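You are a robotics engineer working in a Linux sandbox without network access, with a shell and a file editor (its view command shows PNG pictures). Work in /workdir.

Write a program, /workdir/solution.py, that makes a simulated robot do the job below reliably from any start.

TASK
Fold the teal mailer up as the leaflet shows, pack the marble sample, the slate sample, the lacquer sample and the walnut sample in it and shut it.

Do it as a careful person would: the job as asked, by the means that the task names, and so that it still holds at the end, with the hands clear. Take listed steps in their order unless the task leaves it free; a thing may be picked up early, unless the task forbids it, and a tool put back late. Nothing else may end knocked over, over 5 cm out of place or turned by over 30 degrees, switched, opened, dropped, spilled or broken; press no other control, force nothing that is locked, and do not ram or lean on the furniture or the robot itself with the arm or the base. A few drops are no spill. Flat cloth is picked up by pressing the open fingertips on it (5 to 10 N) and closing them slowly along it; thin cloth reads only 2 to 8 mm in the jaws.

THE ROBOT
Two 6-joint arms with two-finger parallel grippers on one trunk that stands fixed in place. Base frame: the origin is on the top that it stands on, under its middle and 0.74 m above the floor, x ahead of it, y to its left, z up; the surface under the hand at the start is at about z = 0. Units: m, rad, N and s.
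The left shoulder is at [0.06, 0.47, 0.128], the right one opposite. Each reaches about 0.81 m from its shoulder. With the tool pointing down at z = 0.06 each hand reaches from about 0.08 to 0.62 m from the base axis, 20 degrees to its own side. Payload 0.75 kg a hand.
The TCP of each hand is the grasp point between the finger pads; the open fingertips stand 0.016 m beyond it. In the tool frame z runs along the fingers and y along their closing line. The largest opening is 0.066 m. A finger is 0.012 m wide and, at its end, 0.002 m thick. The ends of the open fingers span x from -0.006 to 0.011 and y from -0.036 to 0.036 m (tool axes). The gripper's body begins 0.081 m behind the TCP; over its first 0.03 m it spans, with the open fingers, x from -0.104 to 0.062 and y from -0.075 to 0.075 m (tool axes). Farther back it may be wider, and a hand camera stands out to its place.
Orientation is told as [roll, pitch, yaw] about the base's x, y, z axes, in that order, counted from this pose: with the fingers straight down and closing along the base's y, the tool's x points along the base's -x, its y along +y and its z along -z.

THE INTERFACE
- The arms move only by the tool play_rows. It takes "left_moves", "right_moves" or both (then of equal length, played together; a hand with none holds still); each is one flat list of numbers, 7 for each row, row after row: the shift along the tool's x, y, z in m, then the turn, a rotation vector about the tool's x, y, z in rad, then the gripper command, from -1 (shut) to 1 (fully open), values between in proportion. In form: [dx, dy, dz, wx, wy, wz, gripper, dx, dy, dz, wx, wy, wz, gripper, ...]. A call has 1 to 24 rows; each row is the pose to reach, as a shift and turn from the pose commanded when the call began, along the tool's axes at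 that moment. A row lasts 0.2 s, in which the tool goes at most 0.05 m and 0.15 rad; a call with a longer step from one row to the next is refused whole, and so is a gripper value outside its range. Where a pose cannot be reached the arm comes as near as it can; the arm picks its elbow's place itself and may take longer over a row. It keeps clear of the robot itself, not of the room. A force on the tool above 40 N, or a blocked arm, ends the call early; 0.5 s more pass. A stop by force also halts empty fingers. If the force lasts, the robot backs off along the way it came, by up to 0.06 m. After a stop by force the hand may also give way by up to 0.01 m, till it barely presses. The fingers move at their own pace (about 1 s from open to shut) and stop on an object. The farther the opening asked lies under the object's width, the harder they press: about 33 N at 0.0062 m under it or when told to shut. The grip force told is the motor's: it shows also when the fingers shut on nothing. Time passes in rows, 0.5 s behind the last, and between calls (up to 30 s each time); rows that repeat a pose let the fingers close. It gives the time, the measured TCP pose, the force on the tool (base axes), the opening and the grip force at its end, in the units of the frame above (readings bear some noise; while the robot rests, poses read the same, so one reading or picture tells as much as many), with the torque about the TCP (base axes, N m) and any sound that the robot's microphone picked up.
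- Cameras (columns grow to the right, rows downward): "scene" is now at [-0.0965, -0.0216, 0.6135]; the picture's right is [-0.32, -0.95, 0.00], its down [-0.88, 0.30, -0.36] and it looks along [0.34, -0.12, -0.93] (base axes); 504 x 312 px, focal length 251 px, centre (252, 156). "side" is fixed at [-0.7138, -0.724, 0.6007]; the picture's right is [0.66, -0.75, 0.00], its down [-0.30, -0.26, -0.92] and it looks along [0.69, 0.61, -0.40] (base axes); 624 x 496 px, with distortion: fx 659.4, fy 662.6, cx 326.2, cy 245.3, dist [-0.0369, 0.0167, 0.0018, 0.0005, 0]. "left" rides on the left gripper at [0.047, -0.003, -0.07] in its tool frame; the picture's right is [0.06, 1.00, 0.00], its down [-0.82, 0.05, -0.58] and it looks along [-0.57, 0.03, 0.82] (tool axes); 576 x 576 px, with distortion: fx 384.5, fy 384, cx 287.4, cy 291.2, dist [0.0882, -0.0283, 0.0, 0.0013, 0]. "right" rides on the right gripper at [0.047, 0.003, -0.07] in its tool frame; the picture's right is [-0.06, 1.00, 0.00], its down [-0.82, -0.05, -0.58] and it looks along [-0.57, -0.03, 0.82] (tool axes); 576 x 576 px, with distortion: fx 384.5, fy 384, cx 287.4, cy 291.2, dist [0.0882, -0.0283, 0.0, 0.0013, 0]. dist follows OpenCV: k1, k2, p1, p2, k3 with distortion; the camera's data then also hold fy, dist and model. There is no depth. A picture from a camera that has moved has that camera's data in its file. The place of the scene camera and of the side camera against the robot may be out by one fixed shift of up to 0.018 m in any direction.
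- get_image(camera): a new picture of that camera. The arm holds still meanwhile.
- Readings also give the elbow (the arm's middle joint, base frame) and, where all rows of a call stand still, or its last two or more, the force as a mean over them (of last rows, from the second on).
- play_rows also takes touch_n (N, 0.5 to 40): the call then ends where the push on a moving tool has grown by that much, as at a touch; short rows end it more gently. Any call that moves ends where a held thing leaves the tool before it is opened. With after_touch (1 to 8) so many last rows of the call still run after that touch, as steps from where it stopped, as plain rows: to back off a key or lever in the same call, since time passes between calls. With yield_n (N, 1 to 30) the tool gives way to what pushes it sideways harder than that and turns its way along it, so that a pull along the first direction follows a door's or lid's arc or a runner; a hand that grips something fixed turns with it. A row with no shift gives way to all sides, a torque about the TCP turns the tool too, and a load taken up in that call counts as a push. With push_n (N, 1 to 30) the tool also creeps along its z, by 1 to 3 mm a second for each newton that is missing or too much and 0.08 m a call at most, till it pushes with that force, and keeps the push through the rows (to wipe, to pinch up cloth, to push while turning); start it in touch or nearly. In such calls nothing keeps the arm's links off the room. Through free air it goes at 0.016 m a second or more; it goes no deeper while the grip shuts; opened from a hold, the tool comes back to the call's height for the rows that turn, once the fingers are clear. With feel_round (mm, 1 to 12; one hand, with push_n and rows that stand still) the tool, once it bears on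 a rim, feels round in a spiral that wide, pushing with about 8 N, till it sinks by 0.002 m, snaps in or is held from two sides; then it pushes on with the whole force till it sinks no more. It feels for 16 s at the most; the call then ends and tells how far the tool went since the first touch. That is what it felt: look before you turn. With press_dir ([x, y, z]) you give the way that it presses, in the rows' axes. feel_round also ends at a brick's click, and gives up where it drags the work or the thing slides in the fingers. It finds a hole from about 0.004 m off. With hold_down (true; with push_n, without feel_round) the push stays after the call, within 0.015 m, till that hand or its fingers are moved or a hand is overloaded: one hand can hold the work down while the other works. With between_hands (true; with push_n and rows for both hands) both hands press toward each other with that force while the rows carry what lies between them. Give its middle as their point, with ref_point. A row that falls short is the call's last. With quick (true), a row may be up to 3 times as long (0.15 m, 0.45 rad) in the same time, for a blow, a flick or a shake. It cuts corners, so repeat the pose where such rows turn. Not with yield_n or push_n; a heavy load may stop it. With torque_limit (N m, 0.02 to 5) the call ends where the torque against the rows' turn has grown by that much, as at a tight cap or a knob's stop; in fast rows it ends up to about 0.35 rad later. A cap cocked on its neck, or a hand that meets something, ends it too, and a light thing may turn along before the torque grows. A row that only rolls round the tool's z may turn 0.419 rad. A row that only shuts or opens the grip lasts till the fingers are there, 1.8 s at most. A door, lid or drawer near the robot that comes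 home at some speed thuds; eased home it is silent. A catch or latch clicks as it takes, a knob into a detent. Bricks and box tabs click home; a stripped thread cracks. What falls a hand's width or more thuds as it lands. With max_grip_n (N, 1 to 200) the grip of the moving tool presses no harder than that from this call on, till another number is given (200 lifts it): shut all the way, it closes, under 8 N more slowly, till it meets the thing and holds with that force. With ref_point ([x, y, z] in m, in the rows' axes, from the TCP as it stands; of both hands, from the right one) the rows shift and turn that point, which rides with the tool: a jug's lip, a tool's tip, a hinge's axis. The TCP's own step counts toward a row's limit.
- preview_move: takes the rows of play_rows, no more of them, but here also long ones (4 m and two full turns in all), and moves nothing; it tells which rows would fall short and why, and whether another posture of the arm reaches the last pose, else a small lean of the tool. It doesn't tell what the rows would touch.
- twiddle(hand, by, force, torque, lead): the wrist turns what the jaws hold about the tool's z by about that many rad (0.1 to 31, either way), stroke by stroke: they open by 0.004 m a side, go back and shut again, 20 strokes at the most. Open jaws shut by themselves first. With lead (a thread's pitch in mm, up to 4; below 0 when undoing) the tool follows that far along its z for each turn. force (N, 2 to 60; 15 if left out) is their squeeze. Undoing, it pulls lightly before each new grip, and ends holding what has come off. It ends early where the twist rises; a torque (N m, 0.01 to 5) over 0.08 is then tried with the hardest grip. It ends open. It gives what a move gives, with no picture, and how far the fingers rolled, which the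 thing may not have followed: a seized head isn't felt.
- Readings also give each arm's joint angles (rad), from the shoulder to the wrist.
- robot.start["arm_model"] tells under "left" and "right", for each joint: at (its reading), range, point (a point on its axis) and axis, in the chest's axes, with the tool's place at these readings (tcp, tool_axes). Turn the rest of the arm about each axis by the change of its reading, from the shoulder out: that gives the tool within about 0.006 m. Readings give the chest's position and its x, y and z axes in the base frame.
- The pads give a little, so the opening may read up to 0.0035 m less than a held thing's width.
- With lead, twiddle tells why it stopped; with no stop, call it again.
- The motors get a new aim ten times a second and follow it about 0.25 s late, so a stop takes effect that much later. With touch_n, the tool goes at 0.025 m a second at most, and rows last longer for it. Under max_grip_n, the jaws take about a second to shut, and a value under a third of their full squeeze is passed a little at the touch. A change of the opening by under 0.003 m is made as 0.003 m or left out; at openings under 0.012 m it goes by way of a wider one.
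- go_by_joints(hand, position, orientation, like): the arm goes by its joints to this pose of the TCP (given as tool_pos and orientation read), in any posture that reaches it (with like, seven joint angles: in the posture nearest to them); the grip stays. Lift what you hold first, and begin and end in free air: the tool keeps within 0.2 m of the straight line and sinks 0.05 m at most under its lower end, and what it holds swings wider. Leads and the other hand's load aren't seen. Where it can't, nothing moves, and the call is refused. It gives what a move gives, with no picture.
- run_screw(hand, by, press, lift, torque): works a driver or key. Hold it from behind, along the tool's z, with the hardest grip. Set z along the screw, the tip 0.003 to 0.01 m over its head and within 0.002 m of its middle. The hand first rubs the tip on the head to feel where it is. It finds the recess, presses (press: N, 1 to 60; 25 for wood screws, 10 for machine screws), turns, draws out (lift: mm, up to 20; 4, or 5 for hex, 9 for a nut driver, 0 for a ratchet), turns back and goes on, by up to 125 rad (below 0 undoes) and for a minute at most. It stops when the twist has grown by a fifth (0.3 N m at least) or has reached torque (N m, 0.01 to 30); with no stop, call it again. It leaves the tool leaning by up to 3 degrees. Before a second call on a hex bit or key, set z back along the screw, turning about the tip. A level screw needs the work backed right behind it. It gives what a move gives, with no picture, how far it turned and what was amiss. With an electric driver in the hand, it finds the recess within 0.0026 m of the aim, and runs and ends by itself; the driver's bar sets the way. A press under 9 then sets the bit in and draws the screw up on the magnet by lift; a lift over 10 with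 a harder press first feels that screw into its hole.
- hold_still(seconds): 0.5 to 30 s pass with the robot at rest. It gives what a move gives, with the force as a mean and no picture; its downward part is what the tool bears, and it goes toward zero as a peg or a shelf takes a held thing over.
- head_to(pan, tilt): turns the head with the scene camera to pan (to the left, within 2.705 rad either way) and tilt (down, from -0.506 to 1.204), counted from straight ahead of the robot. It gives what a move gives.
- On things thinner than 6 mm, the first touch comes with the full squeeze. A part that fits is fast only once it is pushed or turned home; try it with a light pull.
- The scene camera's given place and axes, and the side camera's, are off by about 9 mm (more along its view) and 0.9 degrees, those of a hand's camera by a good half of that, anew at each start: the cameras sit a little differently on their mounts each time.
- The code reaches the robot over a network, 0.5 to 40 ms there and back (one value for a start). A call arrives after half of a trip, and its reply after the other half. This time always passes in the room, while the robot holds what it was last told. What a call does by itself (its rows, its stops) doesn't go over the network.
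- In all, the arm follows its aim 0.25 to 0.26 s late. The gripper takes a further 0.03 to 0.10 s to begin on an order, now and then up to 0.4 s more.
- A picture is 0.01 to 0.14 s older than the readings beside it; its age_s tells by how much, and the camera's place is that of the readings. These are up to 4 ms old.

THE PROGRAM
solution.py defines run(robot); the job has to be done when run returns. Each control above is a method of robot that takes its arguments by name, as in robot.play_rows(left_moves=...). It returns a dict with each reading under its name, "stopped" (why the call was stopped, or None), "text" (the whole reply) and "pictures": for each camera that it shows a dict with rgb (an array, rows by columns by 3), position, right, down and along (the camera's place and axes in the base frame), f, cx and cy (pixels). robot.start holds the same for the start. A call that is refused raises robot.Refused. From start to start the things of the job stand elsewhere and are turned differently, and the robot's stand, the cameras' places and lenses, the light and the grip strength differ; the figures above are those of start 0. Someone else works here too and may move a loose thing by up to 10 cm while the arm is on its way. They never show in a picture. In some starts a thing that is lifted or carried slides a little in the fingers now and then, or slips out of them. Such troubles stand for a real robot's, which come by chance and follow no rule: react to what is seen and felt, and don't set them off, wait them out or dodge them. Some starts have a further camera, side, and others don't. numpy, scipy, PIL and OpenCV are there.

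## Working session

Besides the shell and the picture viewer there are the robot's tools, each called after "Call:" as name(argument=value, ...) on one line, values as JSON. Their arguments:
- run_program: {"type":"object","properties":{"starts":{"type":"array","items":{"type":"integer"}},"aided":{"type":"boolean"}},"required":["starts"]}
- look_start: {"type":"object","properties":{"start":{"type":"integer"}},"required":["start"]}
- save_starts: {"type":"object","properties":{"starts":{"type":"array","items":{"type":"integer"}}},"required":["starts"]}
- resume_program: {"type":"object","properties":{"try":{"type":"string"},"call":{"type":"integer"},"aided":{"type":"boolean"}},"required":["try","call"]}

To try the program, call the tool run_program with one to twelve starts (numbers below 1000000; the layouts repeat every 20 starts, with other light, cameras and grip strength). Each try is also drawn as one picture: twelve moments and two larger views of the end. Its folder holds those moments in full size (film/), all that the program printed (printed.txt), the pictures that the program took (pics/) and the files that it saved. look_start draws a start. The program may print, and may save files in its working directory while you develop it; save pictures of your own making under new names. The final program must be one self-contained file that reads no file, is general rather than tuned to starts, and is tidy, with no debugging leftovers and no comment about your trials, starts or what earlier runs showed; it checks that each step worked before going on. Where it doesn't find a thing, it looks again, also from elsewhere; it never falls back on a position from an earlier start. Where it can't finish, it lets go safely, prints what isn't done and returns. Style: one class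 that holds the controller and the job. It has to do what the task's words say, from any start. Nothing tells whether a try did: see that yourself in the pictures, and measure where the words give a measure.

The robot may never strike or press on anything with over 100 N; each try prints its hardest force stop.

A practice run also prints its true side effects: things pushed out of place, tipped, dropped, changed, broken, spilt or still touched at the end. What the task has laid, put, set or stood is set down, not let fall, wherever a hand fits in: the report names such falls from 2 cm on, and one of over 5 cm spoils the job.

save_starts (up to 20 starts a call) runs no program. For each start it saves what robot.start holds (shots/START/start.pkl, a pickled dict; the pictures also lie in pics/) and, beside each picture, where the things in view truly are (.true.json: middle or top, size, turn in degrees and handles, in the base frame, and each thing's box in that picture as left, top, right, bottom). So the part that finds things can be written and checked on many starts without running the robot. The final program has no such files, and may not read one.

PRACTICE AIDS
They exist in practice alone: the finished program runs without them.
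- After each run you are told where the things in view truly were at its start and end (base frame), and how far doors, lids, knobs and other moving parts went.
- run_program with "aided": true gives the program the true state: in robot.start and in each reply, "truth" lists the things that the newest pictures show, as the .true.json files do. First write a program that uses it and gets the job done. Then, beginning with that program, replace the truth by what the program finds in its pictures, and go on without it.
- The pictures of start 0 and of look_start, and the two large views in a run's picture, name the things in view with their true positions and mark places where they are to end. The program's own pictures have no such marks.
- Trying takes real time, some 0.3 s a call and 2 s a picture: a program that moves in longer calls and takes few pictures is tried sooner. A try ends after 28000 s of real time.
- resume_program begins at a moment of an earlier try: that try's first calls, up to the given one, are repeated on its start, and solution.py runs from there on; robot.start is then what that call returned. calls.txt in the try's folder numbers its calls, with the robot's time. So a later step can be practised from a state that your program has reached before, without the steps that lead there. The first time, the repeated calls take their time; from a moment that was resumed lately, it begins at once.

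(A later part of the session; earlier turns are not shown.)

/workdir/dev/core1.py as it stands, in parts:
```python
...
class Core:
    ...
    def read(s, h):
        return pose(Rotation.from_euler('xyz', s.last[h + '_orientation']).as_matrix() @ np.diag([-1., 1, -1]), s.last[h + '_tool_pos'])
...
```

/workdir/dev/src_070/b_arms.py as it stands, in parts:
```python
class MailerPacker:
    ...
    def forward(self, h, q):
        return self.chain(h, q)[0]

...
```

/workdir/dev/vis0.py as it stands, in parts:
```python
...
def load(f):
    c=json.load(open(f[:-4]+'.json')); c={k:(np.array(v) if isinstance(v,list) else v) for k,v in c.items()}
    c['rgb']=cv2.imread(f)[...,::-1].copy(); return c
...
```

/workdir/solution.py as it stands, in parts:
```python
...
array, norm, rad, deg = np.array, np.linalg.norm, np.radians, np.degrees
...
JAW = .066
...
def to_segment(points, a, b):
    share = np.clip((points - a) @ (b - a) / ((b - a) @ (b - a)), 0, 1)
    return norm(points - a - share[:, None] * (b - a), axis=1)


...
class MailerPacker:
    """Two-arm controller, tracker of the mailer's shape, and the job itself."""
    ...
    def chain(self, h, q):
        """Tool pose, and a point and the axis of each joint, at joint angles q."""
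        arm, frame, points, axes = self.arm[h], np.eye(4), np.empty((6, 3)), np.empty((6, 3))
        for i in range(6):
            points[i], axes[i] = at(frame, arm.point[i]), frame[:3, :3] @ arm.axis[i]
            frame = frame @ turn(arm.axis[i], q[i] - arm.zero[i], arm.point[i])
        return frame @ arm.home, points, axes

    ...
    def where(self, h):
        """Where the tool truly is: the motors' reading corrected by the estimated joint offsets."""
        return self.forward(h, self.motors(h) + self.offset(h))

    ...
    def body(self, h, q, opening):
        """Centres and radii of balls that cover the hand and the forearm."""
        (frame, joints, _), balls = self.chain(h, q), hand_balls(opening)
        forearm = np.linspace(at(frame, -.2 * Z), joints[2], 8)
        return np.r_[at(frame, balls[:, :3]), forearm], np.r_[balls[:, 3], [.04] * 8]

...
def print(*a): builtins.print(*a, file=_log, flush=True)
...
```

```bash
cd /workdir; sed -n 1,270p src/d_job.py
```

```text
    # ------------------------------------------------------------------ common moves

    @staticmethod
    def require(condition, trouble):
        if not condition:
            raise RuntimeError(trouble)

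    def panel(self, name, angle=None):
        """A panel's transform in the mailer frame, as it stands or at another angle."""
        return unfold(np.eye(4), self.angle if angle is None else {**self.angle, name: angle})[name]

    def approach(self, h, target, opening, above=FREE, behind=0.):
        """Travel to a stand-off from a pose in the mailer frame, and look from there until the mailer stays put."""
        def standoff():
            return self.box @ shift(above) @ target() @ shift(-behind * Z)

        self.holds[h] = None
        for _ in range(3):
            self.travel(h, standoff(), opening)
            self.look(h)
            if norm(gap(self.arm[h].goal, standoff())[:3]) < .02:
                return self.box @ target()
        raise RuntimeError('the mailer does not stay where it is seen')

    def park(self, h):
        self.holds[h] = None
        self.travel(h, attitude(array([.3, .44 * SIDE[h], .2]), 0, 0, -90), self.arm[h].opening)

    def press_on(self, h, spot, way, force, opening=0., above=.04 * Z):
        """Hold the mailer down with the fingertips."""
        goal = self.approach(h, lambda: touching(mm(*spot), Z, *way, opening), opening, above)
        self.bear(h, goal, force)
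        self.holds[h] = 'pressing'

    def lift_off(self, h):
        self.move_by(h, .045 * Z)
        self.holds[h] = None

    def slide(self, target, forces, rounds=4):
        """Drag the mailer with the hands that press on it; one hand can only shift it, two can also turn it."""
        before = {h: -self.arm[h].load[2] for h in forces}
        for _ in range(rounds):
            if len(forces) == 1:
                target = pose(self.box[:3, :3], target[:3, 3])
            way = gap(self.box, target)
            if norm(way[:2]) < .008 and abs(way[5]) < .05:
                break
            end, paths = blend(self.box, target, 1.2), {}
            count = 2 + int(max(norm(way[:3]) / .012, abs(way[5]) / .05))
            for h, force in forces.items():
                start = shift(gap(self.arm[h].goal, self.where(h))[:3] * (1, 1, 0)) @ self.arm[h].goal
                spot = at(inverse(self.box) @ start, TIP)
                pulls = [at(blend(self.box, end, (k + 1) / count), spot) - at(self.box, spot) for k in range(count)]
                load = force * (.6 * pulls[-1] / max(norm(pulls[-1]), .01) - Z)
                paths[h] = [(shift(pull) @ start, None, load) for pull in pulls]
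                paths[h].append((paths[h][-1][0], None, -force * Z))
            self.play(**paths)
            self.expect_box(target, .004 + .15 * norm(way[:2]) + .03 * abs(way[5]))
            self.look()
        for h in forces:
            self.lean_on(h, before[h])

    def grip_front_wall(self, h):
        """Take the upright front wall from above: a hold that also carries and turns the mailer."""
        if self.holds[h] == 'front wall':
            return
        v, tilt = (50, 12) if h == 'left' else (-42, 28)
        goal = self.approach(h, lambda: attitude(mm(-61.3, v, 33), tilt, -90 * SIDE[h], 90 * SIDE[h]), .05, .06 * Z)
        self.reach(h, goal)
        self.jaws(h, 0)
        self.expect('front wall', 90, 3)
        self.look()
        self.holds[h] = 'front wall'

    def carry(self, h, target, force):
        """Move the mailer by its front wall, then press it down."""
        way = gap(self.box, target)
        if norm(way[:2]) > .006 or abs(way[5]) > .04:
            self.reach(h, target @ inverse(self.box) @ self.where(h), load=-Z, step=.015)
            self.expect_box(target, .005)
            self.look()
        self.lean_on(h, force)

    def pry(self, h, name, edge, way, push, top, deepest):
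        """Lift a flat flap by the friction of one fingertip on its cut edge, so that it stays a little raised."""
        panel, edge = PANELS[name], mm(*edge, 0)
        inward = panel.inward
        radius = (panel.hinge - edge) @ inward

        def finger_at(point):
            return attitude(point, *way, -(JAW / 2 + .001) * np.cos(rad(way[2])))

        start = self.approach(h, lambda: finger_at(edge - .012 * inward), JAW, .035 * Z)
        edge[2], axes = self.bear(h, start, 5), self.box[:3, :3]
        for depth in mm(*range(-7, deepest + 1, 2)):
            down = 0 if self.felt(h) > 22 else 3
            self.go(h, self.box @ finger_at(edge + depth * inward), load=axes @ (push * inward - down * Z), step=.005)
            self.dwelt(h, 'slid')  # dev
            if self.felt(h) > 27 and depth > -.004:
                break
        edge, rows = edge + depth * inward, []
        for angle in rad(np.arange(0, top + 1, 2)):
            out, up = Z * np.sin(angle) - inward * np.cos(angle), Z * np.cos(angle) + inward * np.sin(angle)
            load = axes @ (push * (.2 * min(1, 3 * angle) * up - out))
            rows.append((self.box @ finger_at(edge + (inward + out) * radius), None, load))
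        self.play(**{h: rows})
        self.move_by(h, -.025 * inward)
        self.expect(name, .33 * top, 10)
        self.look(h)

    def pushing(self, name, angle, rest, behind=0.):
        """Row for shut fingertips that hold a flap at an angle from its outer face, against its spring."""
        panel, frame = PANELS[name], self.panel(name, angle)
        u, v, *way = ramp(angle, PUSHES[name])
        point = at(frame, mm(u, v, -behind))
        point[2] = max(point[2], .006)
        bend = np.clip(angle - rest, 0, max(0, .42 * angle + 5))
        force = CREASE * panel.length * rad(bend) / abs((panel.hinge - mm(u, v, 0)) @ panel.inward)
        return self.box @ touching(point, -frame[:3, 2], *way), None, self.box[:3, :3] @ frame[:3, 2] * force

    def overbend(self, h, name, start, top, back):
        """Push a flap far past its place and dwell there, so that the crease sets; then ease it back."""
        rest, set_ = self.angle[name], .63 * top - 4.5
        count = 2 + int((top - start) / 6)
        self.play(**{h: [self.pushing(name, angle, rest) for angle in np.linspace(start, top, count)]})
        for _ in range(2):
            self.insist(h)
            self.wait(4.5)
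        self.dwelt(h, name)  # dev
        self.play(**{h: [self.pushing(name, angle, set_) for angle in np.linspace(top, set_ + back, 8)]})
        self.expect(name, set_, 8)

    def sweep(self, h, name, top):
        """Fold in an ear or a wing that stands upright."""
        def behind_flap():
            return inverse(self.box) @ self.pushing(name, self.angle[name], 90, 12 if 'ear' in name else 16)[0]

        goal = self.approach(h, behind_flap, 0, behind=.06)
        self.reach(h, goal @ shift(-.03 * Z))
        self.go(h, goal, step=.012)
        self.play(**{h: [self.pushing(name, self.angle[name], 90, 6)]})
        self.overbend(h, name, self.angle[name], top, 24)
        self.draw_back(h, .075, step=.008)
        if self.holds[OTHER[h]] == 'front wall':
            self.expect('back wall', self.angle['back wall'], 5)
        self.look(h)

    # ------------------------------------------------------------------ finding the mailer

    def find_mailer(self):
        for pan in (.1, .5, -.3, .1):
            self.note(self.robot.head_to(pan=pan, tilt=1.2))
            view = self.snap('scene')
            self.expect_box(place(.15, .1, 0), .1)
            x, y, yaw = self.search(view, (.25, .35, np.pi))
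            self.expect_box(place(x, y, deg(yaw)), .02)
            self.absorb([view], .001)
            if self.agreement['scene'] > .6:
                return
        raise RuntimeError('the mailer is not to be seen')

    def viewpoint(self, target, distance, way):
        """Tool pose from which the hand's camera looks at a point."""
        return attitude(target, *way) @ shift(TIP - mm(47, 0, -70) - distance * array([-.57, 0, .82]))

    def calibrate(self, h, count=7):
        """Look at the blank from unlike postures, which shows the joints' offsets and how the camera sits."""
        room, found = self.clearance(h, .04), []
        for _ in range(400):
            u, v, distance, *way = self.chance.uniform((-.06, -.1, .22, 0, -75, -180), (.2, .16, .3, 60, 75, 180))
            way[1] -= 90 * SIDE[h]
            goal = self.viewpoint(at(self.box, (u, v * SIDE[h], 0)), distance, way)
            q, miss = self.posture(h, goal)
            camera_low = at(goal, mm(47, 0, -70))[2] < .16
            if miss < .001 and room(q, JAW) > .035 and abs(q[3]) < 1.5 and abs(q[5]) < 2.6 and not camera_low:
                found.append((goal, q * (3, 2, 2, 1, 1.5, .7)))
            if len(found) == 30:
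                break
        self.require(len(found) >= count, 'no room to look at the mailer')
        chosen = [max(found, key=lambda one: one[0][2, 3])]
        while len(chosen) < count:
            chosen.append(max(found, key=lambda one: min(norm(one[1] - other[1]) for other in chosen)))
        for goal, _ in chosen:
            self.travel(h, goal, JAW)
            self.go(h, goal)
            self.look(h, drift=.0002)
        self.park(h)

    # ------------------------------------------------------------------ back and front wall

    def press_floor(self):
        self.press_on('left', (-15, -10, 3), (42, -10 - deg(self.state[PLACE][2]), -90), 10, .06)

    def lay_straight(self):
        """Bring the blank to where the right hand gets at its back ear; the left hand stays on it."""
        target = place(.08, .2, 0)
        self.press_floor()
        for _ in range(3):
            askew = deg(self.state[PLACE][2])
            if abs(askew) < 5:
                break
            self.press_on('right', (185, -100, 3), (42, 68 - askew, -90), 8)
            self.slide(target, {'left': 6, 'right': 9}, 1)
            self.lift_off('right')
        self.slide(target, {'left': 8})
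        self.lean_on('left', 13)

    @staticmethod
    def ear_grip(wall, ear, slant_, finger=0.):
        """The right hand's hold on the right back ear, in the mailer frame."""
        frame = unfold(np.eye(4), {'back wall': wall, 'right back ear': ear})['right back ear']
        along = array([-np.sin(rad(slant_)), np.cos(rad(slant_)), 0])
        return frame @ tool(mm(104, -113, 1.5), along, Z, TIP + Y * finger)

    def take_back_ear(self):
        for depth in (-1, 1, 3):
            if self.angle['right back ear'] < 12:
                self.pry('right', 'right back ear', (92, -151), (49, 112, 0), 5, 52, depth)
        self.require(self.angle['right back ear'] >= 12, 'the back ear does not lift')
        lower = JAW / 2 + .002
        self.reach('right', self.box @ attitude(mm(104, -170, 4), 47, 112, 0, .001 - lower), opening=JAW)
        self.go('right', self.box @ attitude(mm(104, -122, 4), 47, 112, 0, .001 - lower), step=.008)
        self.go('right', self.box @ self.ear_grip(0, 52, 15, -lower), step=.008)
        shares = (.85, .7, .55, .4, .25, .1, 0, 0, 0)
        self.play(right=[(self.box @ self.ear_grip(0, 52, 15, -share * lower), share * JAW, None) for share in shares])

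    def swing_back_wall(self, first, last, rest, way, end=None):
        """Turn the back wall by its ear; with an end pose, both hands also drag the mailer there."""
        start, target = self.box, self.box if end is None else end
        holder, drag = inverse(start) @ self.arm['left'].goal, gap(start, target)[:3]
        paths, count = {h: [] for h in HANDS}, 3 + int(max(abs(last - first) / 5, norm(drag) / .01))
        for share in np.linspace(0, 1, count):
            angle, box = first + (last - first) * share, blend(start, target, share)
            axes, pull = (box @ self.panel('back wall', angle))[:3, :3], drag / max(norm(drag), .02) * (share < 1)
            bend = np.clip(angle - rest, 0, .43 * angle + 6) * np.interp(angle, (125, 150), (1, 1.3))
            push = CREASE * PANELS['back wall'].length * rad(bend) / .052 * (axes @ (-.5, 0, 1))
            paths['left'].append((box @ holder, None, 7 * (.6 * pull - Z)))
            paths['right'].append((box @ self.ear_grip(angle, *ramp(angle, way)), None, push + 2 * pull))
        self.play(**({'right': paths['right']} if end is None else paths))
        self.expect('back wall', last, 7)
        self.expect('right back ear', ramp(last, way)[0], 7)

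    def raise_back_wall(self):
        rest = self.angle['back wall']
        if rest > 78:
            return
        if rest < 25:
            self.lay_straight()
            self.take_back_ear()
        else:
            def ear():
                return self.ear_grip(self.angle['back wall'], self.angle['right back ear'], ramp(rest, EAR_RISING)[1])

            self.press_floor()
            self.reach('right', self.approach('right', ear, .04, behind=.05))
            self.jaws('right', 0)
        self.swing_back_wall(rest, 90, rest, EAR_RISING)
        self.look()
        self.require(self.angle['back wall'] > 65, 'the back wall does not come up with its ear')
        self.swing_back_wall(90, 52, 50, EAR_FOLDING)
        target = place(.205, .205, 0)
        self.swing_back_wall(52, 52, 50, EAR_FOLDING, target)
        self.expect_box(target, .008)
        self.look()
        self.lift_off('left')
        self.press_on('left', (-108, -50, 3), (44, 0, 180), 12)
        self.swing_back_wall(52, 156, 50, EAR_FOLDING)
        self.wait(9)
        self.dwelt('right', 'back wall')  # dev
```

```bash
cd /workdir; sed -n 270,480p src/d_job.py; cat src/e_lid.py
```

```text
        self.dwelt('right', 'back wall')  # dev
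        self.swing_back_wall(156, 92, 95, [(90, -15, 40), (157, -41, 42)])
        self.expect('left back ear', -16, 8)
        self.look()
        # The ear has been bent backwards; bend it forwards again.
        self.play(right=[(self.box @ self.ear_grip(90, ear, 38), None, FREE) for ear in range(-10, 60, 8)])
        self.wait(4)
        self.play(right=[(self.box @ self.ear_grip(90, ear, 38), None, FREE) for ear in (46, 38, 30)])
        self.let_go('right', .03, .05)
        self.move_by('right', -.05 * Y, opening=0)
        self.expect('back wall', 86, 5)
        self.expect('right back ear', 19, 8)
        self.look('right')
        self.require(self.angle['back wall'] > 72, 'the back wall does not stay up')

    def raise_front_wall(self):
        name, target = 'front wall', place(.25, .21, 0)
        if self.angle[name] > 76:
            return
        if self.angle[name] < 45 and norm(gap(self.box, target)[:2]) > .02:
            if self.holds['left'] != 'pressing':
                self.press_floor()
            self.slide(target, {'left': 8})
        self.press_on('right', (5, -112, 3), (42, 85, 0), 22, above=mm(0, -40, 40))
        if self.holds['left'] == 'pressing':
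            self.lift_off('left')
        for depth in (1, 3, 5):
            if self.angle[name] < 7:
                self.pry('left', name, (-123, -72), (54, -6, 180), 9, 50, depth)
        self.require(self.angle[name] >= 7, 'the front wall does not lift')
        start = max(5, self.angle[name] - 20)
        before = shift(self.box[:3, :3] @ mm(-22, 0, 0)) @ self.pushing(name, start, 90)[0]
        if norm(gap(self.arm['left'].goal, before)[:3]) > .12:
            self.travel('left', shift(.03 * Z) @ before)
        self.reach('left', before, opening=0)
        self.overbend('left', name, start, 145, -8)
        self.move_by('left', mm(-30, 0, 50))
        for side in HANDS:
            self.expect(f'{side} front ear', -15, 8)
        self.look('left')
        self.require(self.angle['front wall'] > 72, 'the front wall does not stay up')

    # ------------------------------------------------------------------ ears and side walls

    def hold_for(self, h, target):
        """Let the other hand hold the mailer, at a place where this hand can work on its own side."""
        other = OTHER[h]
        if self.holds[other] == 'pressing':
            self.lift_off(other)
        if self.holds[h] == 'front wall':
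            self.let_go(h, .04, .07)
            self.park(h)
        self.grip_front_wall(other)
        if self.holds[h] == 'pressing':
            self.move_by(h, mm(0, 30 * SIDE[h], 40))
            self.holds[h] = None
        self.carry(other, target, 15 if other == 'left' else 18)

    def fold_ears(self, h):
        self.hold_for(h, place(.255, .208, 0) if h == 'right' else place(.25, .085, -1))
        for name, top in ((f'{h} back ear', 150), (f'{h} front ear', 143)):
            for attempt in range(2):
                if self.angle[name] < 80:
                    self.sweep(h, name, top + 6 * attempt)
            self.require(self.angle[name] > 70, f'the {name} does not stay in')

    def straighten_back_wall(self, h):
        """Push the back wall upright by a lid wing, so that its ear lies flat under the side wall."""
        name, sign = f'{h} lid wing', SIDE[h]

        def behind(wall):
            frame = unfold(np.eye(4), {**self.angle, 'back wall': wall})[name]
            return touching(at(frame, mm(185, sign * 120, -3)), -frame[:3, 2], 62, -sign * 78, 180)

        self.go(h, self.approach(h, lambda: behind(self.angle['back wall'] - 7), 0, mm(0, sign * 55, 0)), learn=False)
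        self.go(h, self.box @ behind(94), step=.015, repeat=3)
        self.go(h, self.box @ behind(78), step=.008)
        self.move_by(h, mm(0, sign * 40, 0))
        self.expect('back wall', 86, 4)
        self.look(h)

    def rolling(self, h, outer, top, inner, reach, tilt, forward, opening, inward, down):
        """Row for a finger that pushes on a side wall, given the angles of its three folds."""
        sign, total = SIDE[h], outer + top + inner

        def way(angle):
            return array([0, sign * np.cos(rad(angle)), np.sin(rad(angle))])

        hinge, normal = mm(-10 - (tilt - 2) / 5.3, sign * 98.3, 1.5), way(total + 90)
        point = hinge + (63 * way(outer) + 6.8 * way(outer + top) + reach * way(total) - 1.5 * normal) / 1000
        point -= normal * (58 - reach) / 1000 * np.tan(rad(max(0, 110 - tilt - total)))
        along = slant(tilt, -90 * sign) * np.cos(rad(forward)) + X * np.sin(rad(forward))
        closing, opening = slant(tilt + 90, -90 * sign), opening / 1000
        if outer == 90 and tilt < 54:
            opening = min(opening, ((hinge - point)[1] * sign + .002) / abs(closing[1]))
        goal = self.box @ tool(point, along, -sign * closing, TIP - sign * Y * opening / 2)
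        return goal, opening, self.box[:3, :3] @ (0, -sign * inward, -down)

    def roll(self, h, table):
        for a, b in zip(table, table[1:]):
            self.play(**{h: [self.rolling(h, *knot) for knot in np.linspace(a, b, 7)[1:]]})
            self.dwelt(h, str(b[:3]))  # dev

    def expect_side(self, h, angles, spread):
        for name, angle in zip(('outer wall', 'wall top', 'inner wall'), angles):
            self.expect(f'{h} {name}', angle, spread)

    def start_side(self, h):
        """Get under the flat side wall and crease it upward, so that it stays half raised."""
        sign, inner = SIDE[h], f'{h} inner wall'
        if self.angle[inner] < 12:
            self.hold_for(h, place(.255, .212, 0) if h == 'right' else place(.25, .09, -10))
            for depth in (-1, 1, 3):
                if self.angle[inner] < 12:
                    self.pry(h, inner, (-22, sign * 228), (49, -90 * sign, 90 + 90 * sign), 5, 64, depth)
            self.require(self.angle[inner] >= 12, f'the {inner} does not lift')
            self.move_by(h, mm(-20, sign * 10, 0))
        self.hold_for(h, ROLLING_PLACE[h])
        if self.angle['back wall'] < 81:
            self.straighten_back_wall(h)
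        under = self.approach(h, lambda: attitude(mm(-20, sign * 212, 8), 40, -90 * sign, 90 + 90 * sign), 0,
                           mm(0, sign * 25, 35))
        self.reach(h, shift(self.box[:3, :3] @ mm(0, sign * 25, 0)) @ under)
        self.go(h, under, step=.008)
        self.roll(h, SIDE_RISING)
        self.wait(3)
        self.go(h, self.rolling(h, 15, 0, 26, 42, 45, 0, 0, 0, 0)[0], load=FREE, step=.02)
        self.expect_side(h, (36, 0, 26), 8)
        self.look(h)
        self.require(self.angle[f'{h} outer wall'] > 20, f'the {h} wall does not come up')

    def roll_side(self, h):
        """Push the side wall upright and its top over the ears."""
        sign, outer = SIDE[h], f'{h} outer wall'

        def shoving(angle):
            point = at(self.panel(outer, angle), mm(-20, sign * 147, -2))
            return attitude(point, 55, -90 * sign, 90 + 90 * sign, sign * .017)

        if self.angle[f'{h} wall top'] + self.angle[f'{h} inner wall'] > 75:
            # The wall has been rolled before and curls away from the upper finger, so the lower one raises it.
            first = self.angle[outer] - 10
            self.reach(h, self.approach(h, lambda: shoving(first), .034, behind=.05))
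            self.play(**{h: [(self.box @ shoving(angle), None, FREE) for angle in np.linspace(first, 90, 12)]})
            self.roll(h, SIDE_CORNER[4:])
        else:
            first, opening, _ = self.rolling(h, *SIDE_CORNER[0])
            outside = shift(self.box[:3, :3] @ mm(0, sign * 10, 0)) @ first
            if norm(gap(self.arm[h].goal, outside)[3:]) > .3:
                self.travel(h, outside, opening)
            self.go(h, outside, opening)
            self.reach(h, first)
            self.roll(h, SIDE_CORNER)
        self.wait(8)
        self.expect_side(h, (90, 90, 36), 5)
        self.look()

    def pinch_side(self, h):
        """Pinch the inner wall against the outer one, rocking so that its tabs clear the floor and drop into it."""
        upright = self.rolling(h, *SIDE_UPRIGHT)[0]

        def rocked(angle, rise):
            return shift(Z * rise / 1000) @ turn(self.box[:3, 0], -SIDE[h] * rad(angle), at(upright, TIP)) @ upright

        for _ in range(4):
            self.reach(h, self.arm[h].goal, learn=False)
            self.dwelt(h, 'trimmed')  # dev
            self.play(**{h: [(rocked(angle, angle / 5), 0, Z * angle / 5)
                             for angle in (0, 0, 2, 5, 8, 11, 14, 16, 16)]})
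            self.dwelt(h, 'pinched')  # dev
            self.play(**{h: [(rocked(angle, 0), 0, FREE) for angle in (11, 6, 2, 2)]})
            self.dwelt(h, 'level')  # dev
            if self.clicks < 2 and self.width(h) < .0094:
                # A light grip that slides down drags the inner wall with it.
                self.play(**{h: [(rocked(0, -down), .0065, -Z * down) for down in (0, 0, 2, 4, 6, 8, 10, 10)]})
                self.dwelt(h, 'dragged')  # dev
            if self.clicks >= 2:
                break
            self.go(h, self.arm[h].goal, self.width(h) + .006, FREE, repeat=1, learn=False)
            self.go(h, upright, learn=False)
        self.go(h, upright, .04, FREE, repeat=2, learn=False)
        self.draw_back(h, .06)

    def fold_side(self, h):
        outer = f'{h} outer wall'
        if self.angle[outer] < 20:
            self.start_side(h)
        if self.clicks < 2:
            self.hold_for(h, ROLLING_PLACE[h])
            if self.angle[outer] < 80:
                self.roll_side(h)
                self.roll(h, SIDE_PINCH)
            else:
                astride = inverse(self.box) @ self.rolling(h, *SIDE_UPRIGHT)[0]
                self.reach(h, self.approach(h, lambda: astride, .04, behind=.06))
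            self.pinch_side(h)
        if self.clicks < 2:
            self.expect_side(h, (72, 70, 80), 18)
            self.look(h)
            self.require(self.angle[outer] > 80, f'the {h} wall springs open again')
            self.expect_side(h, (90, 78, 101), 2)
            self.press_on(h, (-20, SIDE[h] * 95, 65), (18, -90 * SIDE[h], 90 * SIDE[h]), 18)
            self.lift_off(h)
        self.require(self.clicks >= 2, f'the tabs of the {h} wall have not clicked')
        for name, angle in SIDE_LATCHED.items():
            self.lock(f'{h} {name}', angle)
        self.look(h)
        self.clicks = 0

    # ------------------------------------------------------------------ lid

    def grip_lid(self, h):
        """Take the upright lid from above, so that it stands still while a wing is folded."""
        def top():
            u = at(self.panel('lid'), mm(238, 0, 1.5))[0]
            return attitude(array([u, 0 if h == 'left' else -.012, .185]), 10 if h == 'left' else 25, -90 * SIDE[h], 90)

        self.reach(h, self.approach(h, top, .05, behind=.09))
        self.jaws(h, 0)
        self.lean_on(h, 9)
        self.holds[h] = 'lid'
        self.look()

    def fold_wing(self, h):
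        name, other = f'{h} lid wing', OTHER[h]
        if self.angle[name] >= 74:
            return
        self.park(h)
        self.grip_lid(other)
        for top in (145, 152):
            if self.angle[name] < 74:
                self.sweep(h, name, top)
        self.let_go(other, .04, .09)
        self.holds[other] = None
        self.require(self.angle[name] > 65, f'the {name} does not stay in')

    def steady(self):
        if self.holds['right'] != 'pressing':
            self.park('left')
            self.press_on('right', (-38, -94, 65), (35, 90, 90), 10)

    def crease_tuck(self):
        """Fold the tuck flap over, only so far that it keeps the spring that holds the lid shut."""
        def grip(angle):
            along = -array([np.cos(rad(35)), np.sin(rad(35)), 0])
            return self.panel('tuck flap', angle) @ tool(mm(270, 20, 1.5), along, -Z)

        def row(angle, rest):
            force = CREASE * PANELS['tuck flap'].length * rad(np.clip(angle - rest, 0, .42 * angle + 5)) / .12
            return self.box @ grip(angle), 0, self.box[:3, 0] * force

        if self.angle['tuck flap'] > 45:
            return
        self.steady()
        self.reach('left', self.approach('left', lambda: grip(self.angle['tuck flap']), .05, behind=.06))
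        self.jaws('left', 0)
        first = self.angle['tuck flap']
        self.play(left=[row(angle, first) for angle in np.linspace(first, 95, 17)])
        self.wait(8)
        self.dwelt('left', 'tuck')  # dev
        self.play(left=[row(angle, 55) for angle in np.linspace(95, 55, 8)])
        self.let_go('left', .03, .06)
        self.expect('tuck flap', 55, 8)
        self.look('left')
        self.require(self.angle['tuck flap'] > 40, 'the tuck flap does not stay bent')

    @staticmethod
    def astride(point, tilt, finger):
        """The left hand over the lid's edge, one finger before it and one behind, in the mailer frame."""
        closing = array([np.cos(rad(tilt)), 0, np.sin(rad(tilt))])
        return tool(point, np.cross(Y, closing) * np.cos(rad(12)) - Y * np.sin(rad(12)), closing, TIP + finger * Y)

    def forking(self, lid, tuck, tilt, reach, forward, down):
        """Row for one finger on the tuck flap and one on the lid: the opening sets the angle between the two."""
        frames = unfold(np.eye(4), {'back wall': 90, 'lid': lid, 'tuck flap': tuck})
        point, normal = at(frames['tuck flap'], mm(244.1 + reach, 10, 0)), frames['lid'][:3, 2]
        opening = (at(frames['lid'], mm(200, 0, 0)) - point) @ normal / (slant(tilt + 90, 0) @ normal)
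        return self.box @ self.astride(point, tilt, -opening / 2), opening, self.box[:3, :3] @ (forward, 0, -down)

    def shut_lid(self):
        def resting():
            lid = self.angle['lid'] + self.angle['back wall'] - 90
            return lid, self.angle['tuck flap'], *ramp(lid, LID_CLOSING)[1:3], 0, 0

        if self.angle['lid'] > 84:
            return
        self.steady()
        opening = self.forking(*resting())[1] + .008
        goal = self.approach('left', lambda: inverse(self.box) @ self.forking(*resting())[0], opening, .05 * Z)
        self.reach('left', shift(.012 * Z) @ goal)
        start = np.clip(resting()[0], 0, 45)
        bent = start, *ramp(start, LID_CLOSING)
        knots = [resting(), (start, 90, *bent[2:]), bent] + [knot for knot in LID_CLOSING if knot[0] > start]
        for a, b in zip(knots, knots[1:]):
            self.play(left=[self.forking(*knot) for knot in np.linspace(a, b, 7)[1:]])
            self.dwelt('left', '%.0f %.0f' % b[:2])  # dev
            if b[0] == 46:
                self.draw_back('right', .08)
                self.holds['right'] = None
        self.press_lid()

    def press_lid(self):
        """With the tuck flap inside, take the finger off it and push the lid down with the other one."""
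        def lid(angle):
            return unfold(np.eye(4), {'back wall': 90, 'lid': angle})['lid']

        first, _, tilt = LID_CLOSING[-1][:3]
        arm, rows = self.arm['left'], []
        spot = at(inverse(self.box @ lid(first)) @ arm.goal, TIP + Y * arm.opening / 2)
        for angle in np.linspace(first, 92, 14):
            lean, opening = ramp(angle, [(first, tilt, arm.opening), (76, 0, JAW)])
            rows.append((self.box @ self.astride(at(lid(angle), spot), lean, opening / 2), opening, -5 * Z))
        self.play(left=rows)
        self.lean_on('left', 12)
        self.wait(8)
        self.dwelt('left', 'down')  # dev
        self.move_by('left', .08 * Z, step=.008)
        for name, angle, spread in (('lid', 75, 18), ('tuck flap', 85, 12)):
            self.expect(name, angle, spread)
        # Seen from low at the side, a lid that has sprung up shows against the table.
        self.travel('left', self.viewpoint(at(self.box, mm(0, 0, 65)), .3, (35, -90, -90)), JAW)
        self.look('left')
        self.require(self.angle['lid'] > 84, 'the lid does not stay shut')
```

```bash
cd /workdir; cat /tmp/prev.py; cat src/x.py; cat src/fake.py; cat lg.sh; cat st.py
```

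```text
import pickle,re,sys,os,numpy as np
np.set_printoptions(precision=0,suppress=True,linewidth=200)
os.chdir('/tmp'); M={}; exec(open('/workdir/solution.py').read(),M); globals().update({k:v for k,v in M.items() if k not in('print',)})
class R: start=pickle.load(open('/workdir/shots/11/start.pkl','rb'))
s=MailerPacker(R); h='right'
O=pickle.load(open('/workdir/runs/078_start11/prev.pkl','rb')); D=[]
for p,tilt,heading,q,room,t in O:
    bad=bool(re.search(r'9 \(',t)); body='body' in t
    if bad and not body: continue
    D.append((p,tilt,heading,q,room,bad))
print(len(D))
r=np.array([d[4] for d in D])*1000; b=np.array([d[5] for d in D])
for lo in range(-30,50,5): m=(r>=lo)&(r<lo+5); print(lo,m.sum(),b[m].sum())
foot=s.arm[h].point[0]
for p,tilt,heading,q,room,bad in sorted(D,key=lambda d:-d[4]):
    if bad and room>.008:
        P,rad_=s.body(h,q,JAW); ff=np.hypot(*(P[:,:2]-foot[:2]).T); i=np.argmin((ff-rad_)[:-6])
        print('room %.0f'%(room*1000),p[:2]*1000,tilt,'%.0f'%heading,np.round(q*57.3),'nearest ball',i,'ff %.0f z %.0f'%(ff[i]*1000,P[i,2]*1000),'wrist ff %.0f z %.0f'%(ff[-8]*1000,P[-8,2]*1000))
pickle.dump(D,open('/tmp/D.pkl','wb'))
def run(robot):
    s = Dev(robot); h = 'right'; s.box = place(.24, .07, 0); rng = np.random.default_rng(1); out = []
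    here, q0 = s.arm[h].aim, s.motors(h); room = s.clearance(h, -1); k = 0
    while len(out) < 900:
        d, a = rng.uniform(.11, .22), rad(rng.uniform(20, 135))
        p = array([.06 + d * np.cos(a), -.47 + d * np.sin(a), .004]); tilt = rng.choice([0, 12, -12, 22, 32, -22]); heading = rng.uniform(-180, 180)
        G = attitude(p, tilt, heading, 90); q, miss = s.posture(h, G)
        if miss > .001 or q[4] < .15 or room(q, JAW) < -.03: continue
        q1, m = s.solve(h, shift(.1 * Z) @ G, q)
        P = [s.forward(h, x) for x in np.linspace(q0, q1, 7)[1:]] + [shift(z * Z) @ G for z in (.05, .02, 0)]
        rows = []
        for T in P: rows += np.r_[gap(np.eye(4), inverse(here) @ T), 1].tolist()
        try: r = robot.preview_move(right_moves=rows); t = r['text']
        except Exception as e: t = 'REFUSED ' + str(e)
        if k < 6: print(list(r), t[:600]); k += 1
        out.append((p, tilt, heading, q, room(q, JAW), t))
    pickle.dump(out, open('prev.pkl', 'wb'))
"""dry run: ideal arm, looks believe the expectations. usage: fake.py layout"""
import pickle,numpy as np,sys,os,json,glob
sys.path[:0]=['/workdir/src','/workdir/dev']
from scipy.spatial.transform import Rotation
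import plan
from lay import L
n=int(sys.argv[1]) if len(sys.argv)>1 else 0
os.makedirs('/tmp/fk%d'%n,exist_ok=True); src=open('/workdir/solution.py').read(); os.chdir('/tmp/fk%d'%n)
M={}; exec(compile(src,'solution.py','exec'),M); D=M['Dev']; HANDS=M['HANDS']
real_absorb=M['MailerPacker'].absorb; count=[0]
def absorb(s,views,drift):
    count[0]+=1
    if count[0]<4 and not RES: st=s.state.copy(),s.doubt.copy(); real_absorb(s,views,drift); s.state,s.doubt=st
    if count[0]==1 and not RES: m=L[n]['teal mailer']; s.expect_box(M['place'](*m['centre'][:2],m['yaw']+90),.001)
    s.box,s.angle=s.shape(s.state); s.agreement={v.camera:1 for v in views}
    for h in HANDS: s.arm[h].goal=s.forward(h,s.arm[h].q+s.offset(h))
D.absorb=absorb; D.dwelt=lambda *a:0; D.bear=M['MailerPacker'].bear
snap=D.snap
D.snap=lambda s,c: snap(s,c) if count[0]<4 else M['SimpleNamespace'](camera=c)
RES=[]
def blocks(s,camera,middle,reach,least=0):
    out=[M['SimpleNamespace'](middle=np.r_[L[n][k+' sample']['centre'][:2],0],yaw=L[n][k+' sample']['yaw'],score=.9,tone=np.array(M['SAMPLES'][k])) for k in M['SAMPLES'] if k not in s.packed]
    return [b for b in out if abs(b.middle[:2]-middle[:2]).max()<reach]
def contents(s):
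    s.park('right'); f=np.zeros(len(M['FLOOR_SPOTS']),bool); k=len(s.packed)+(s.fetching is not None and s.fetching not in s.packed)
    for u,v in [(33,35),(33,-35),(-20,35),(-20,-35)][:k]: f|=(abs(M['FLOOR_SPOTS']-M['mm'](u,v,19))<.022).all(1)
    return f
D.blocks=blocks; D.contents=contents; D.counted=lambda *a:0
class Fake:
    class Refused(Exception): pass
    def __init__(s):
        s.start=pickle.load(open('/workdir/shots/%d/start.pkl'%n,'rb')); s.st=dict(s.start); s.st['text']=''; s.st['stopped']=None; s.j=None
    def bind(s,j):
        s.j=j; s.T={h:j.arm[h].aim for h in HANDS}; s.q={h:j.arm[h].q for h in HANDS}; s.w={h:j.arm[h].opening for h in HANDS}; s.st.update(j.last); s.st['text']=''; s.st['stopped']=None
    def head_to(s,**k): return dict(s.st)
    def get_image(s,camera): return {'pictures':s.start['pictures']}
    def hold_still(s,seconds): assert .5<=seconds<=30; s.st['time_s']+=seconds; return dict(s.st)
    def go_by_joints(s,hand,position,orientation,like):
        j=s.j; h=hand; s.q[h]=np.delete(like,2); s.T[h]=M['pose'](Rotation.from_euler('xyz',orientation).as_matrix()@np.diag([-1.,1,-1]),position); assert abs(M['gap'](s.T[h],j.forward(h,s.q[h]))).max()<1e-6
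        M['print']('JOINTS',j.who(),np.round(s.q[h],2)); return s.play_rows(**{h+'_moves':[0]*6+[s.w[h]/.033-1]})
    def play_rows(s,**k):
        j=s.j; T0=dict(s.T); R={h:np.reshape(k[h+'_moves'],(-1,7)) for h in s.T if h+'_moves' in k}; worst={}; who=j.who()
        for i in range(len(next(iter(R.values())))):
            for h in R:
                r=R[h][i]; T=T0[h]@M['pose'](M['spin'](r[3:6]),r[:3]); d=M['gap'](s.T[h],T); assert np.linalg.norm(d[:3])<.05 and np.linalg.norm(d[3:])<.15
                s.T[h]=T; s.q[h],e=j.solve(h,T,s.q[h]); s.w[h]=(r[6]+1)*.033
                if e>.003: worst[h[0]+':fakeik']=-e*1000
            if i%2==0 and os.environ.get('CLEAR'):
                H={h:(j.forward(h,s.q[h]+j.offset(h)-j.arm[h].lead),s.w[h]) for h in s.T}
                for d,w in plan.check(j.box,j.angle,H,seeds=s.q)[0]:
                    if (w[0] in ''.join(h[0] for h in R) or 'hand' in w) and not(w[2:4] in('f+','f-') and d>-5): worst[w]=min(worst.get(w,99),d)
        bad=sorted((d,w) for w,d in worst.items() if d<2)
        if bad: M['print']('CLEAR',who,plan.fmt(bad,3))
        for h in R:
            q=s.q[h]-j.arm[h].lead*(1 if j.arm[h].load.any() else .9); T=j.forward(h,q)
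            s.st[h+'_tool_pos']=list(T[:3,3]); s.st[h+'_orientation']=Rotation.from_matrix(T[:3,:3]@np.diag([-1.,1,-1])).as_euler('xyz')
            s.st[h+'_joint angles']=np.insert(q,2,0); s.st[h+"_wrist_force"]=[0,0,0]; s.st[h+"_grip_width"]=max(s.w[h],.049 if j.carrying or 'pick' in who else .0018)
        s.st['time_s']+=.5+.2*len(R[h]); j.clicks+=2*('pinch_side' in who)
        return dict(s.st)
F=Fake(); init=D.__init__
def init2(s,robot,resume=None):
    init(s,robot,resume); F.bind(s)
    if resume: RES.append(1)
D.__init__=init2
M['run'](F); last=None
for l in open('log.txt'):
    if l!=last and not l.startswith('MARK'): print(l.rstrip()[:170])
    last=l
print('time %.0f'%F.st['time_s'])
#!/bin/sh
# lg.sh run start [from-mark]
sed -n "/${3:-.}/,\$p" /workdir/runs/$1_start${2:-0}/log.txt | sed -E "s/'//g; s/  +/ /g; s/\[ /[/g; s/ \]/]/g; s/\.( |\])/\1/g; s/<steps//; s/raise_//g" | cut -c1-170
"""st.py RUN [RUN..]: compact margins of dev runs"""
import sys,glob,re
for run in sys.argv[1:]:
  for d in sorted(glob.glob('/workdir/runs/%s_start*'%run),key=lambda d:int(d.split('start')[1])):
    try: L=open(d+'/log.txt').read().splitlines()
    except OSError: continue
    t='\n'.join(L); out=[]
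    def ang(l,k):
        m=re.search(r' %s (-?\d+)\('%k,l); return m[1] if m else '-'
    pr=[]
    for l in L:
        if re.match(r'L \d+ pry<',l): pr.append(next((k[:2]+ang(l,k) for k in('rbe','fwa','riwa','liwa') if ang(l,k)!='-'),'0'))
    sw=[next((ang(l,k) for k in('rbe','rfe','lbe','lfe','rlwi','llwi') if ang(l,k)!='-' and int(ang(l,k))>50),'-') for l in L if re.match(r'L \d+ sweep<',l)]
    pinch=''
    for l in L:
        m=re.match(r'  at \d+ (pinched|level|dragged) .* w ([\d.]+)',l)
        if m: pinch+=' '+m[1][0]+m[2]
        if 'click' in l and '!!' in l: pinch+='*'*l.count('click')
        if re.match(r'MARK fold_the_right',l): pinch+=' |'
    print(d.split('/')[-1],'pry',*pr,'| sweep',*sw,'| pinch',pinch,'| straighten',t.count('straighten_back_wall<'),'| maxF',max(map(int,re.findall(r' F (\d+) ',t)),default=0))
    for l in L:
        if re.search('Trying|Not done|CRASH|route|short|passed its limit|blocked|thud',l): print('     ',l.strip()[:150])
```

```bash
cd /tmp; cat > /tmp/prev2.py <<'EOF'
import pickle,re,sys,os,numpy as np
np.set_printoptions(precision=0,suppress=True,linewidth=200)
os.chdir('/tmp'); M={}; exec(open('/workdir/solution.py').read(),M); globals().update({k:v for k,v in M.items() if k not in('print',)})
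class R: start=pickle.load(open('/workdir/shots/11/start.pkl','rb'))
s=MailerPacker(R); h='right'
O=pickle.load(open('/workdir/runs/078_start11/prev.pkl','rb'))
from collections import Counter
print(Counter(re.sub(r'[\d.]+','#',t)[:260] for *_,t in O).most_common(8))
D=pickle.load(open('/tmp/D.pkl','rb')); b=np.array([d[5] for d in D]); print(len(D),b.sum())
print(s.arm[h].point*1000, np.round(s.arm[h].range*57.3), s.arm[h].zero)
# features: for each ball, distance to base column / upper arm
F={}
for d in D:
    q=d[3]; T,J,A=s.chain(h,q); P,r=s.body(h,q,JAW)
    for i in range(len(P)-6):
        F.setdefault(('upper',i),[]).append(to_segment(P[i:i+1],J[1],J[2])[0])
        F.setdefault(('col',i),[]).append(to_segment(P[i:i+1],J[0]*(1,1,0),J[1])[0])
        F.setdefault(('sh',i),[]).append(norm(P[i]-J[1]))
    for i in range(6): F.setdefault(('q',i),[]).append(-q[i]); F.setdefault(('-q',i),[]).append(q[i])
res=[]
for k,v in F.items():
    v=np.array(v); o=np.argsort(v); c=np.cumsum(np.where(b[o],1,-1)); i=c.argmax(); res.append((b.sum()-c[i],k,v[o][i]))
for r in sorted(res)[:10]: print(r)
EOF
python3 /tmp/prev2.py
```

```text
[('every row is in reach', 407), ("right hand would fall short: row #, #, # (row #: the arm would meet the robot's body; short by # m and # rad; no clear posture reaches the last pose from here)", 129), ('right hand would fall short: row #, #, #, # (row #: joint # at its end (# is at the shoulder); short by # m and # rad; another posture of the arm reaches the last pose)', 42), ('right hand would fall short: row #, #, #, #, # (row #: joint # at its end (# is at the shoulder); short by # m and # rad; another posture of the arm reaches the last pose)', 32), ("right hand would fall short: row #, # (row #: the arm would meet the robot's body; short by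 # m and # rad; no clear posture reaches the last pose from here; it does with the tool turned by [-#, -#, #] rad about the base axes)", 30), ("right hand would fall short: row #, #, # (row #: the arm would meet the robot's body; short by # m and # rad; no clear posture reaches the last pose from here; it does with the tool turned by [-#, #, #] rad about the base axes)", 29), ("right hand would fall short: row #, # (row #: the arm would meet the robot's body; short by # m and # rad; no clear posture reaches the last pose from here; it does with the tool turned by [-#, #, #] rad about the base axes)", 26), ('right hand would fall short: row #, #, #, # (row #: joint # at its end (# is at the shoulder); short by # m and # rad; no clear posture reaches the last pose from here; it does with the tool turned by [-#, -#, -#] rad about the base axes)', 18)]
732 324
[[  59.9 -469.9   79.9]
 [  59.9 -469.9  127.9]
 [  44.3 -475.7  433.3]
 [ 230.9 -405.7  450.5]
 [ 324.2 -370.7  459.1]
 [ 322.3 -371.3  354.4]] [[-175.  175.]
 [-104.   70.]
 [   2.  178.]
 [-175.  175.]
 [-105.  126.]
 [-175.  175.]] [ 0.4 -0.3  1.7  0.   1.7  0.4]
(np.int64(74), ('col', 11), np.float64(0.17290521681369103))
(np.int64(81), ('sh', 11), np.float64(0.17598739423456147))
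(np.int64(81), ('upper', 11), np.float64(0.17598739423456147))
(np.int64(97), ('col', 18), np.float64(0.16787026449328887))
(np.int64(98), ('sh', 18), np.float64(0.1676776851463621))
(np.int64(98), ('upper', 18), np.float64(0.16766812030110304))
(np.int64(105), ('col', 10), np.float64(0.15962330859140633))
(np.int64(107), ('sh', 10), np.float64(0.17018660749268444))
(np.int64(107), ('upper', 10), np.float64(0.17018660749268447))
(np.int64(113), ('upper', 19), np.float64(0.18100260727134526))
```

```bash
cd /tmp; cat > /tmp/prev3.py <<'EOF'
exec(open('/tmp/prev2.py').read().split('# features')[0].replace('print(','0 and print('))
from scipy.optimize import differential_evolution as de
Ts=np.array([s.forward(h,d[3]) for d in D]); foot=s.arm[h].point[0]
def feat(x):
    # two spheres in tool frame, column capsule at foot+(dx,dy) from z0..z1
    a=Ts[:,:3,:3]@np.array([x[0],0,x[1]])+Ts[:,:3,3]; b2=Ts[:,:3,:3]@np.array([x[2],0,x[3]])+Ts[:,:3,3]
    def col(p): return np.sqrt((p[:,0]-foot[0]-x[4])**2+(p[:,1]-foot[1]-x[5])**2+np.maximum(p[:,2]-x[6],0)**2)
    return np.minimum(col(a),col(b2)+x[7])
def err(x):
    v=feat(x); o=np.argsort(v); c=np.cumsum(np.where(b[o],1,-1)); i=c.argmax(); return b.sum()-c[i]+0, v[o][i]
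r=de(lambda x:err(x)[0],[(-.1,.1),(-.2,0),(-.1,.1),(-.2,0.02),(-.06,.06),(-.06,.06),(0,.3),(-.05,.1)],seed=0,maxiter=150,popsize=25,tol=0)
np.set_printoptions(precision=0); print(r.x*1000,err(r.x))
v=feat(r.x); th=err(r.x)[1]
for d,vv,bb in zip(D,v,b):
    if (vv<=th)!=bb: print(bb,'%.0f'%((vv-th)*1000),d[0][:2]*1000,d[1],np.round(d[3]*57.3))
EOF
python3 /tmp/prev3.py | head -70
```

```text
[  -9.  -72.   11. -149.   -7.  -16.    3.   23.] (np.int64(47), np.float64(0.20701848195971562))
False -9 [ 150. -327.] 0 [ 57. -20. 155.   0.  46. 133.]
False -15 [ 191. -420.] -22 [ 32.  -9. 148.  -9.  62. 165.]
False -2 [ -23. -300.] -22 [136. -24. 161. -33.  36.  85.]
False -3 [ 114. -352.] 22 [ 77.  -8. 148.  -7.  61. -13.]
True 4 [  25. -322.] 22 [122.  -7. 147. -14.  59. -24.]
False -6 [ 149. -366.] 12 [ 43. -15. 152.   4.  55.  14.]
False -12 [  -1. -349.] 12 [123. -16. 152.  -4.  55. -15.]
False -8 [ 134. -315.] 0 [ 63. -20. 154.   0.  45. 138.]
False -13 [ 143. -389.] 22 [ 47.  -9. 150.  -1.  62.  -2.]
False -6 [ -21. -355.] 12 [121. -14. 151.   3.  55.  10.]
False -14 [  99. -296.] 12 [ 64. -24. 159.  16.  39. 112.]
False -8 [ -46. -302.] 12 [115. -22. 157.  11.  35. 140.]
True 7 [  63. -312.] 22 [109.  -7. 147. -16.  58. -29.]
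True 4 [ 205. -315.] 32 [ 81. -11. 157. -50.  44. -53.]
True 8 [ -63. -319.] -22 [152. -13. 153. -31.  47. 116.]
True 3 [  49. -294.] -12 [ 81. -20. 156.  17.  43. -87.]
False -27 [ 164. -423.] 12 [ 22. -20. 156.   1.  56.   5.]
False -2 [  23. -330.] 12 [112. -14. 151.  -5.  54. -18.]
False -8 [ 124. -379.] 32 [ 56.  -1. 145.  -1.  68.  -1.]
True 16 [ -47. -347.] 22 [143.  -3. 143. -10.  61. -17.]
True 2 [  88. -317.] 12 [ 92. -14. 151. -10.  52. -36.]
True 7 [ -33. -307.] -22 [143. -12. 151. -28.  50. 125.]
True 5 [  -5. -289.] -22 [132. -19. 158. -34.  40. 100.]
True 3 [ 235. -372.] 32 [ 65.  -8. 154. -44.  49. -47.]
True 2 [ 203. -363.] 0 [ 35. -18. 153.   0.  45. 106.]
False -13 [  66. -302.] 0 [ 87. -21. 155.   0.  46. 147.]
False -7 [  86. -285.] 12 [ 70. -22. 158.  16.  38. 114.]
True 2 [  33. -297.] -12 [ 86. -21. 156.  17.  42. -85.]
True 6 [ 150. -352.] 22 [ 35.  -7. 147.  13.  59.  23.]
True 33 [ -66. -330.] 22 [146.  -1. 140. -14.  60. -24.]
False -0 [ 176. -400.] 22 [ 21.  -7. 147.   7.  61.  11.]
False -14 [ 115. -341.] 0 [ 67. -25. 158.  -0.  47.  -7.]
False -3 [ 135. -353.] 12 [ 51. -15. 152.   5.  55.  15.]
False -13 [  62. -355.] 22 [ 89.  -9. 150.   0.  62.   0.]
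False -1 [ -19. -349.] 12 [122. -13. 150.   1.  55.   2.]
False -2 [ 195. -375.] -12 [ 37. -12. 148.  -2.  55. 173.]
False -7 [ 192. -395.] -22 [  15.   -8.  147.   12.   61. -159.]
False -14 [  86. -348.] 12 [ 79. -17. 154.  -1.  55.  -2.]
True 18 [ -52. -355.] 22 [141.  -2. 142.  -5.  62.  -9.]
False -8 [ 185. -418.] 12 [ 21. -15. 152.   1.  55.   5.]
False -9 [ 157. -398.] 22 [ 36.  -8. 149.   0.  62.   1.]
False -7 [ 196. -410.] -22 [ 35.  -7. 146.  -9.  62. 164.]
False -5 [ -37. -299.] 12 [109. -21. 157.  15.  36. 123.]
False -24 [ 172. -401.] 0 [ 31. -27. 160.   0.  48.   8.]
False -27 [  52. -359.] 12 [ 92. -20. 156.   1.  56.   5.]
False -7 [  -1. -368.] 32 [119.   0. 144.   1.  68.   2.]
False -4 [  50. -279.] 12 [ 81. -21. 157.  16.  38. 116.]
```

```bash
cd /workdir; grep -n -A28 'MARK pack_the_slate' runs/070_start11/log.txt | cut -c1-420; grep -h 'RAW' runs/0[67]*/log.txt | cut -c1-330 | head -20
```

```text
165:MARK pack_the_slate_sample call 596 t 851.6
166-B 597 scene  l90 (4 -4 y0) w89 (3 1 y-0) ?56 ?49 ?48
167-B 601 right  l90 (2 -2 y1)
168-B 606 right  l97 (3 -2 y2)
169-  RAW out of reach, approached as far as the arm can: row 3 (row 3: the arm would meet the robot's body; short by 0.008 m and 0.0 rad) / right joints allow a turn about the tool's z of: [0.349, 0.0] / chest position: [-0.0001, 0.0001, 0.1279] / chest axes: [[1.0, 0.0, 0.0], [0.0, 1.0, 0.0], [0.0, 0.0, 1.0]] / head pan, tilt: [0.099, 1.201]
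170-  !! 608 pick<pack right hand short: row 3 (row 3: the arm would meet the robot's body; short by 0.008 m and 0.0 rad)
171-Trying to pack the lacquer sample: it found no way there; nothing moved.
172-CRASH Traceback (most recent call last):
173-  File "solution.py", line 1603, in attempt
174-    step(*arguments)
175-    ~~~~^^^^^^^^^^^^
176-  File "solution.py", line 1448, in pack
177-    tilt = self.pick(lying.pop(name), lying.values())
178-  File "solution.py", line 1394, in pick
179-    self.go('right', grasp(), step=.008, learn=False)
180-    ~~~~~~~^^^^^^^^^^^^^^^^^^^^^^^^^^^^^^^^^^^^^^^^^^
181-  File "solution.py", line 506, in go
182-    self.play(**{h: [(blend(arm.goal, goal, share), opening, load) for share in shares]})
183-    ~~~~~~~~~^^^^^^^^^^^^^^^^^^^^^^^^^^^^^^^^^^^^^^^^^^^^^^^^^^^^^^^^^^^^^^^^^^^^^^^^^^^^
184-  File "solution.py", line 436, in play
185-    done = self.send(batch)
186-  File "solution.py", line 460, in send
187-    self.by_joints(h, self.motors(h) + self.offset(h))
188-    ~~~~~~~~~~~~~~^^^^^^^^^^^^^^^^^^^^^^^^^^^^^^^^^^^^
189-  File "solution.py", line 470, in by_joints
190-    self.note(self.robot.go_by_joints(hand=h, position=aim[:3, 3].tolist(), orientation=orientation.tolist(),
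191-              ~~~~~~~~~~~~~~~~~~~~~~~^^^^^^^^^^^^^^^^^^^^^^^^^^^^^^^^^^^^^^^^^^^^^^^^^^^^^^^^^^^^^^^^^^^^^^^^
192-                                like=np.insert(arm.q + arm.lead, 2, 0).tolist()), {h: aim})
193-                                ^^^^^^^^^^^^^^^^^^^^^^^^^^^^^^^^^^^^^^^^^^^^^^^^
  RAW out of reach, approached as far as the arm can: row 6 (row 6: joint 5 at its end (1 is at the shoulder); short by 0.004 m and 0.087 rad) / right joints allow a turn about the tool's z of: [0.524, -5.585] / chest position: [-0.0, -0.0001, 0.128] / chest axes: [[1.0, 0.0, 0.0001], [0.0, 1.0, 0.0001], [-0.0001, -0.0001, 1.0]]
  RAW out of reach, approached as far as the arm can: row 3 (row 3: the arm would meet the robot's body; short by 0.008 m and 0.0 rad) / right joints allow a turn about the tool's z of: [0.349, 0.0] / chest position: [-0.0001, 0.0001, 0.1279] / chest axes: [[1.0, 0.0, 0.0], [0.0, 1.0, 0.0], [0.0, 0.0, 1.0]] / head pan, tilt: [0.
  RAW out of reach, approached as far as the arm can: row 4 (row 4: the arm would meet the robot's body; short by 0.005 m and 0.0 rad) / right joints allow a turn about the tool's z of: [0.349, 0.0] / chest position: [-0.0001, 0.0001, 0.1279] / chest axes: [[1.0, 0.0, 0.0], [0.0, 1.0, 0.0], [0.0, 0.0, 1.0]] / head pan, tilt: [0.
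```

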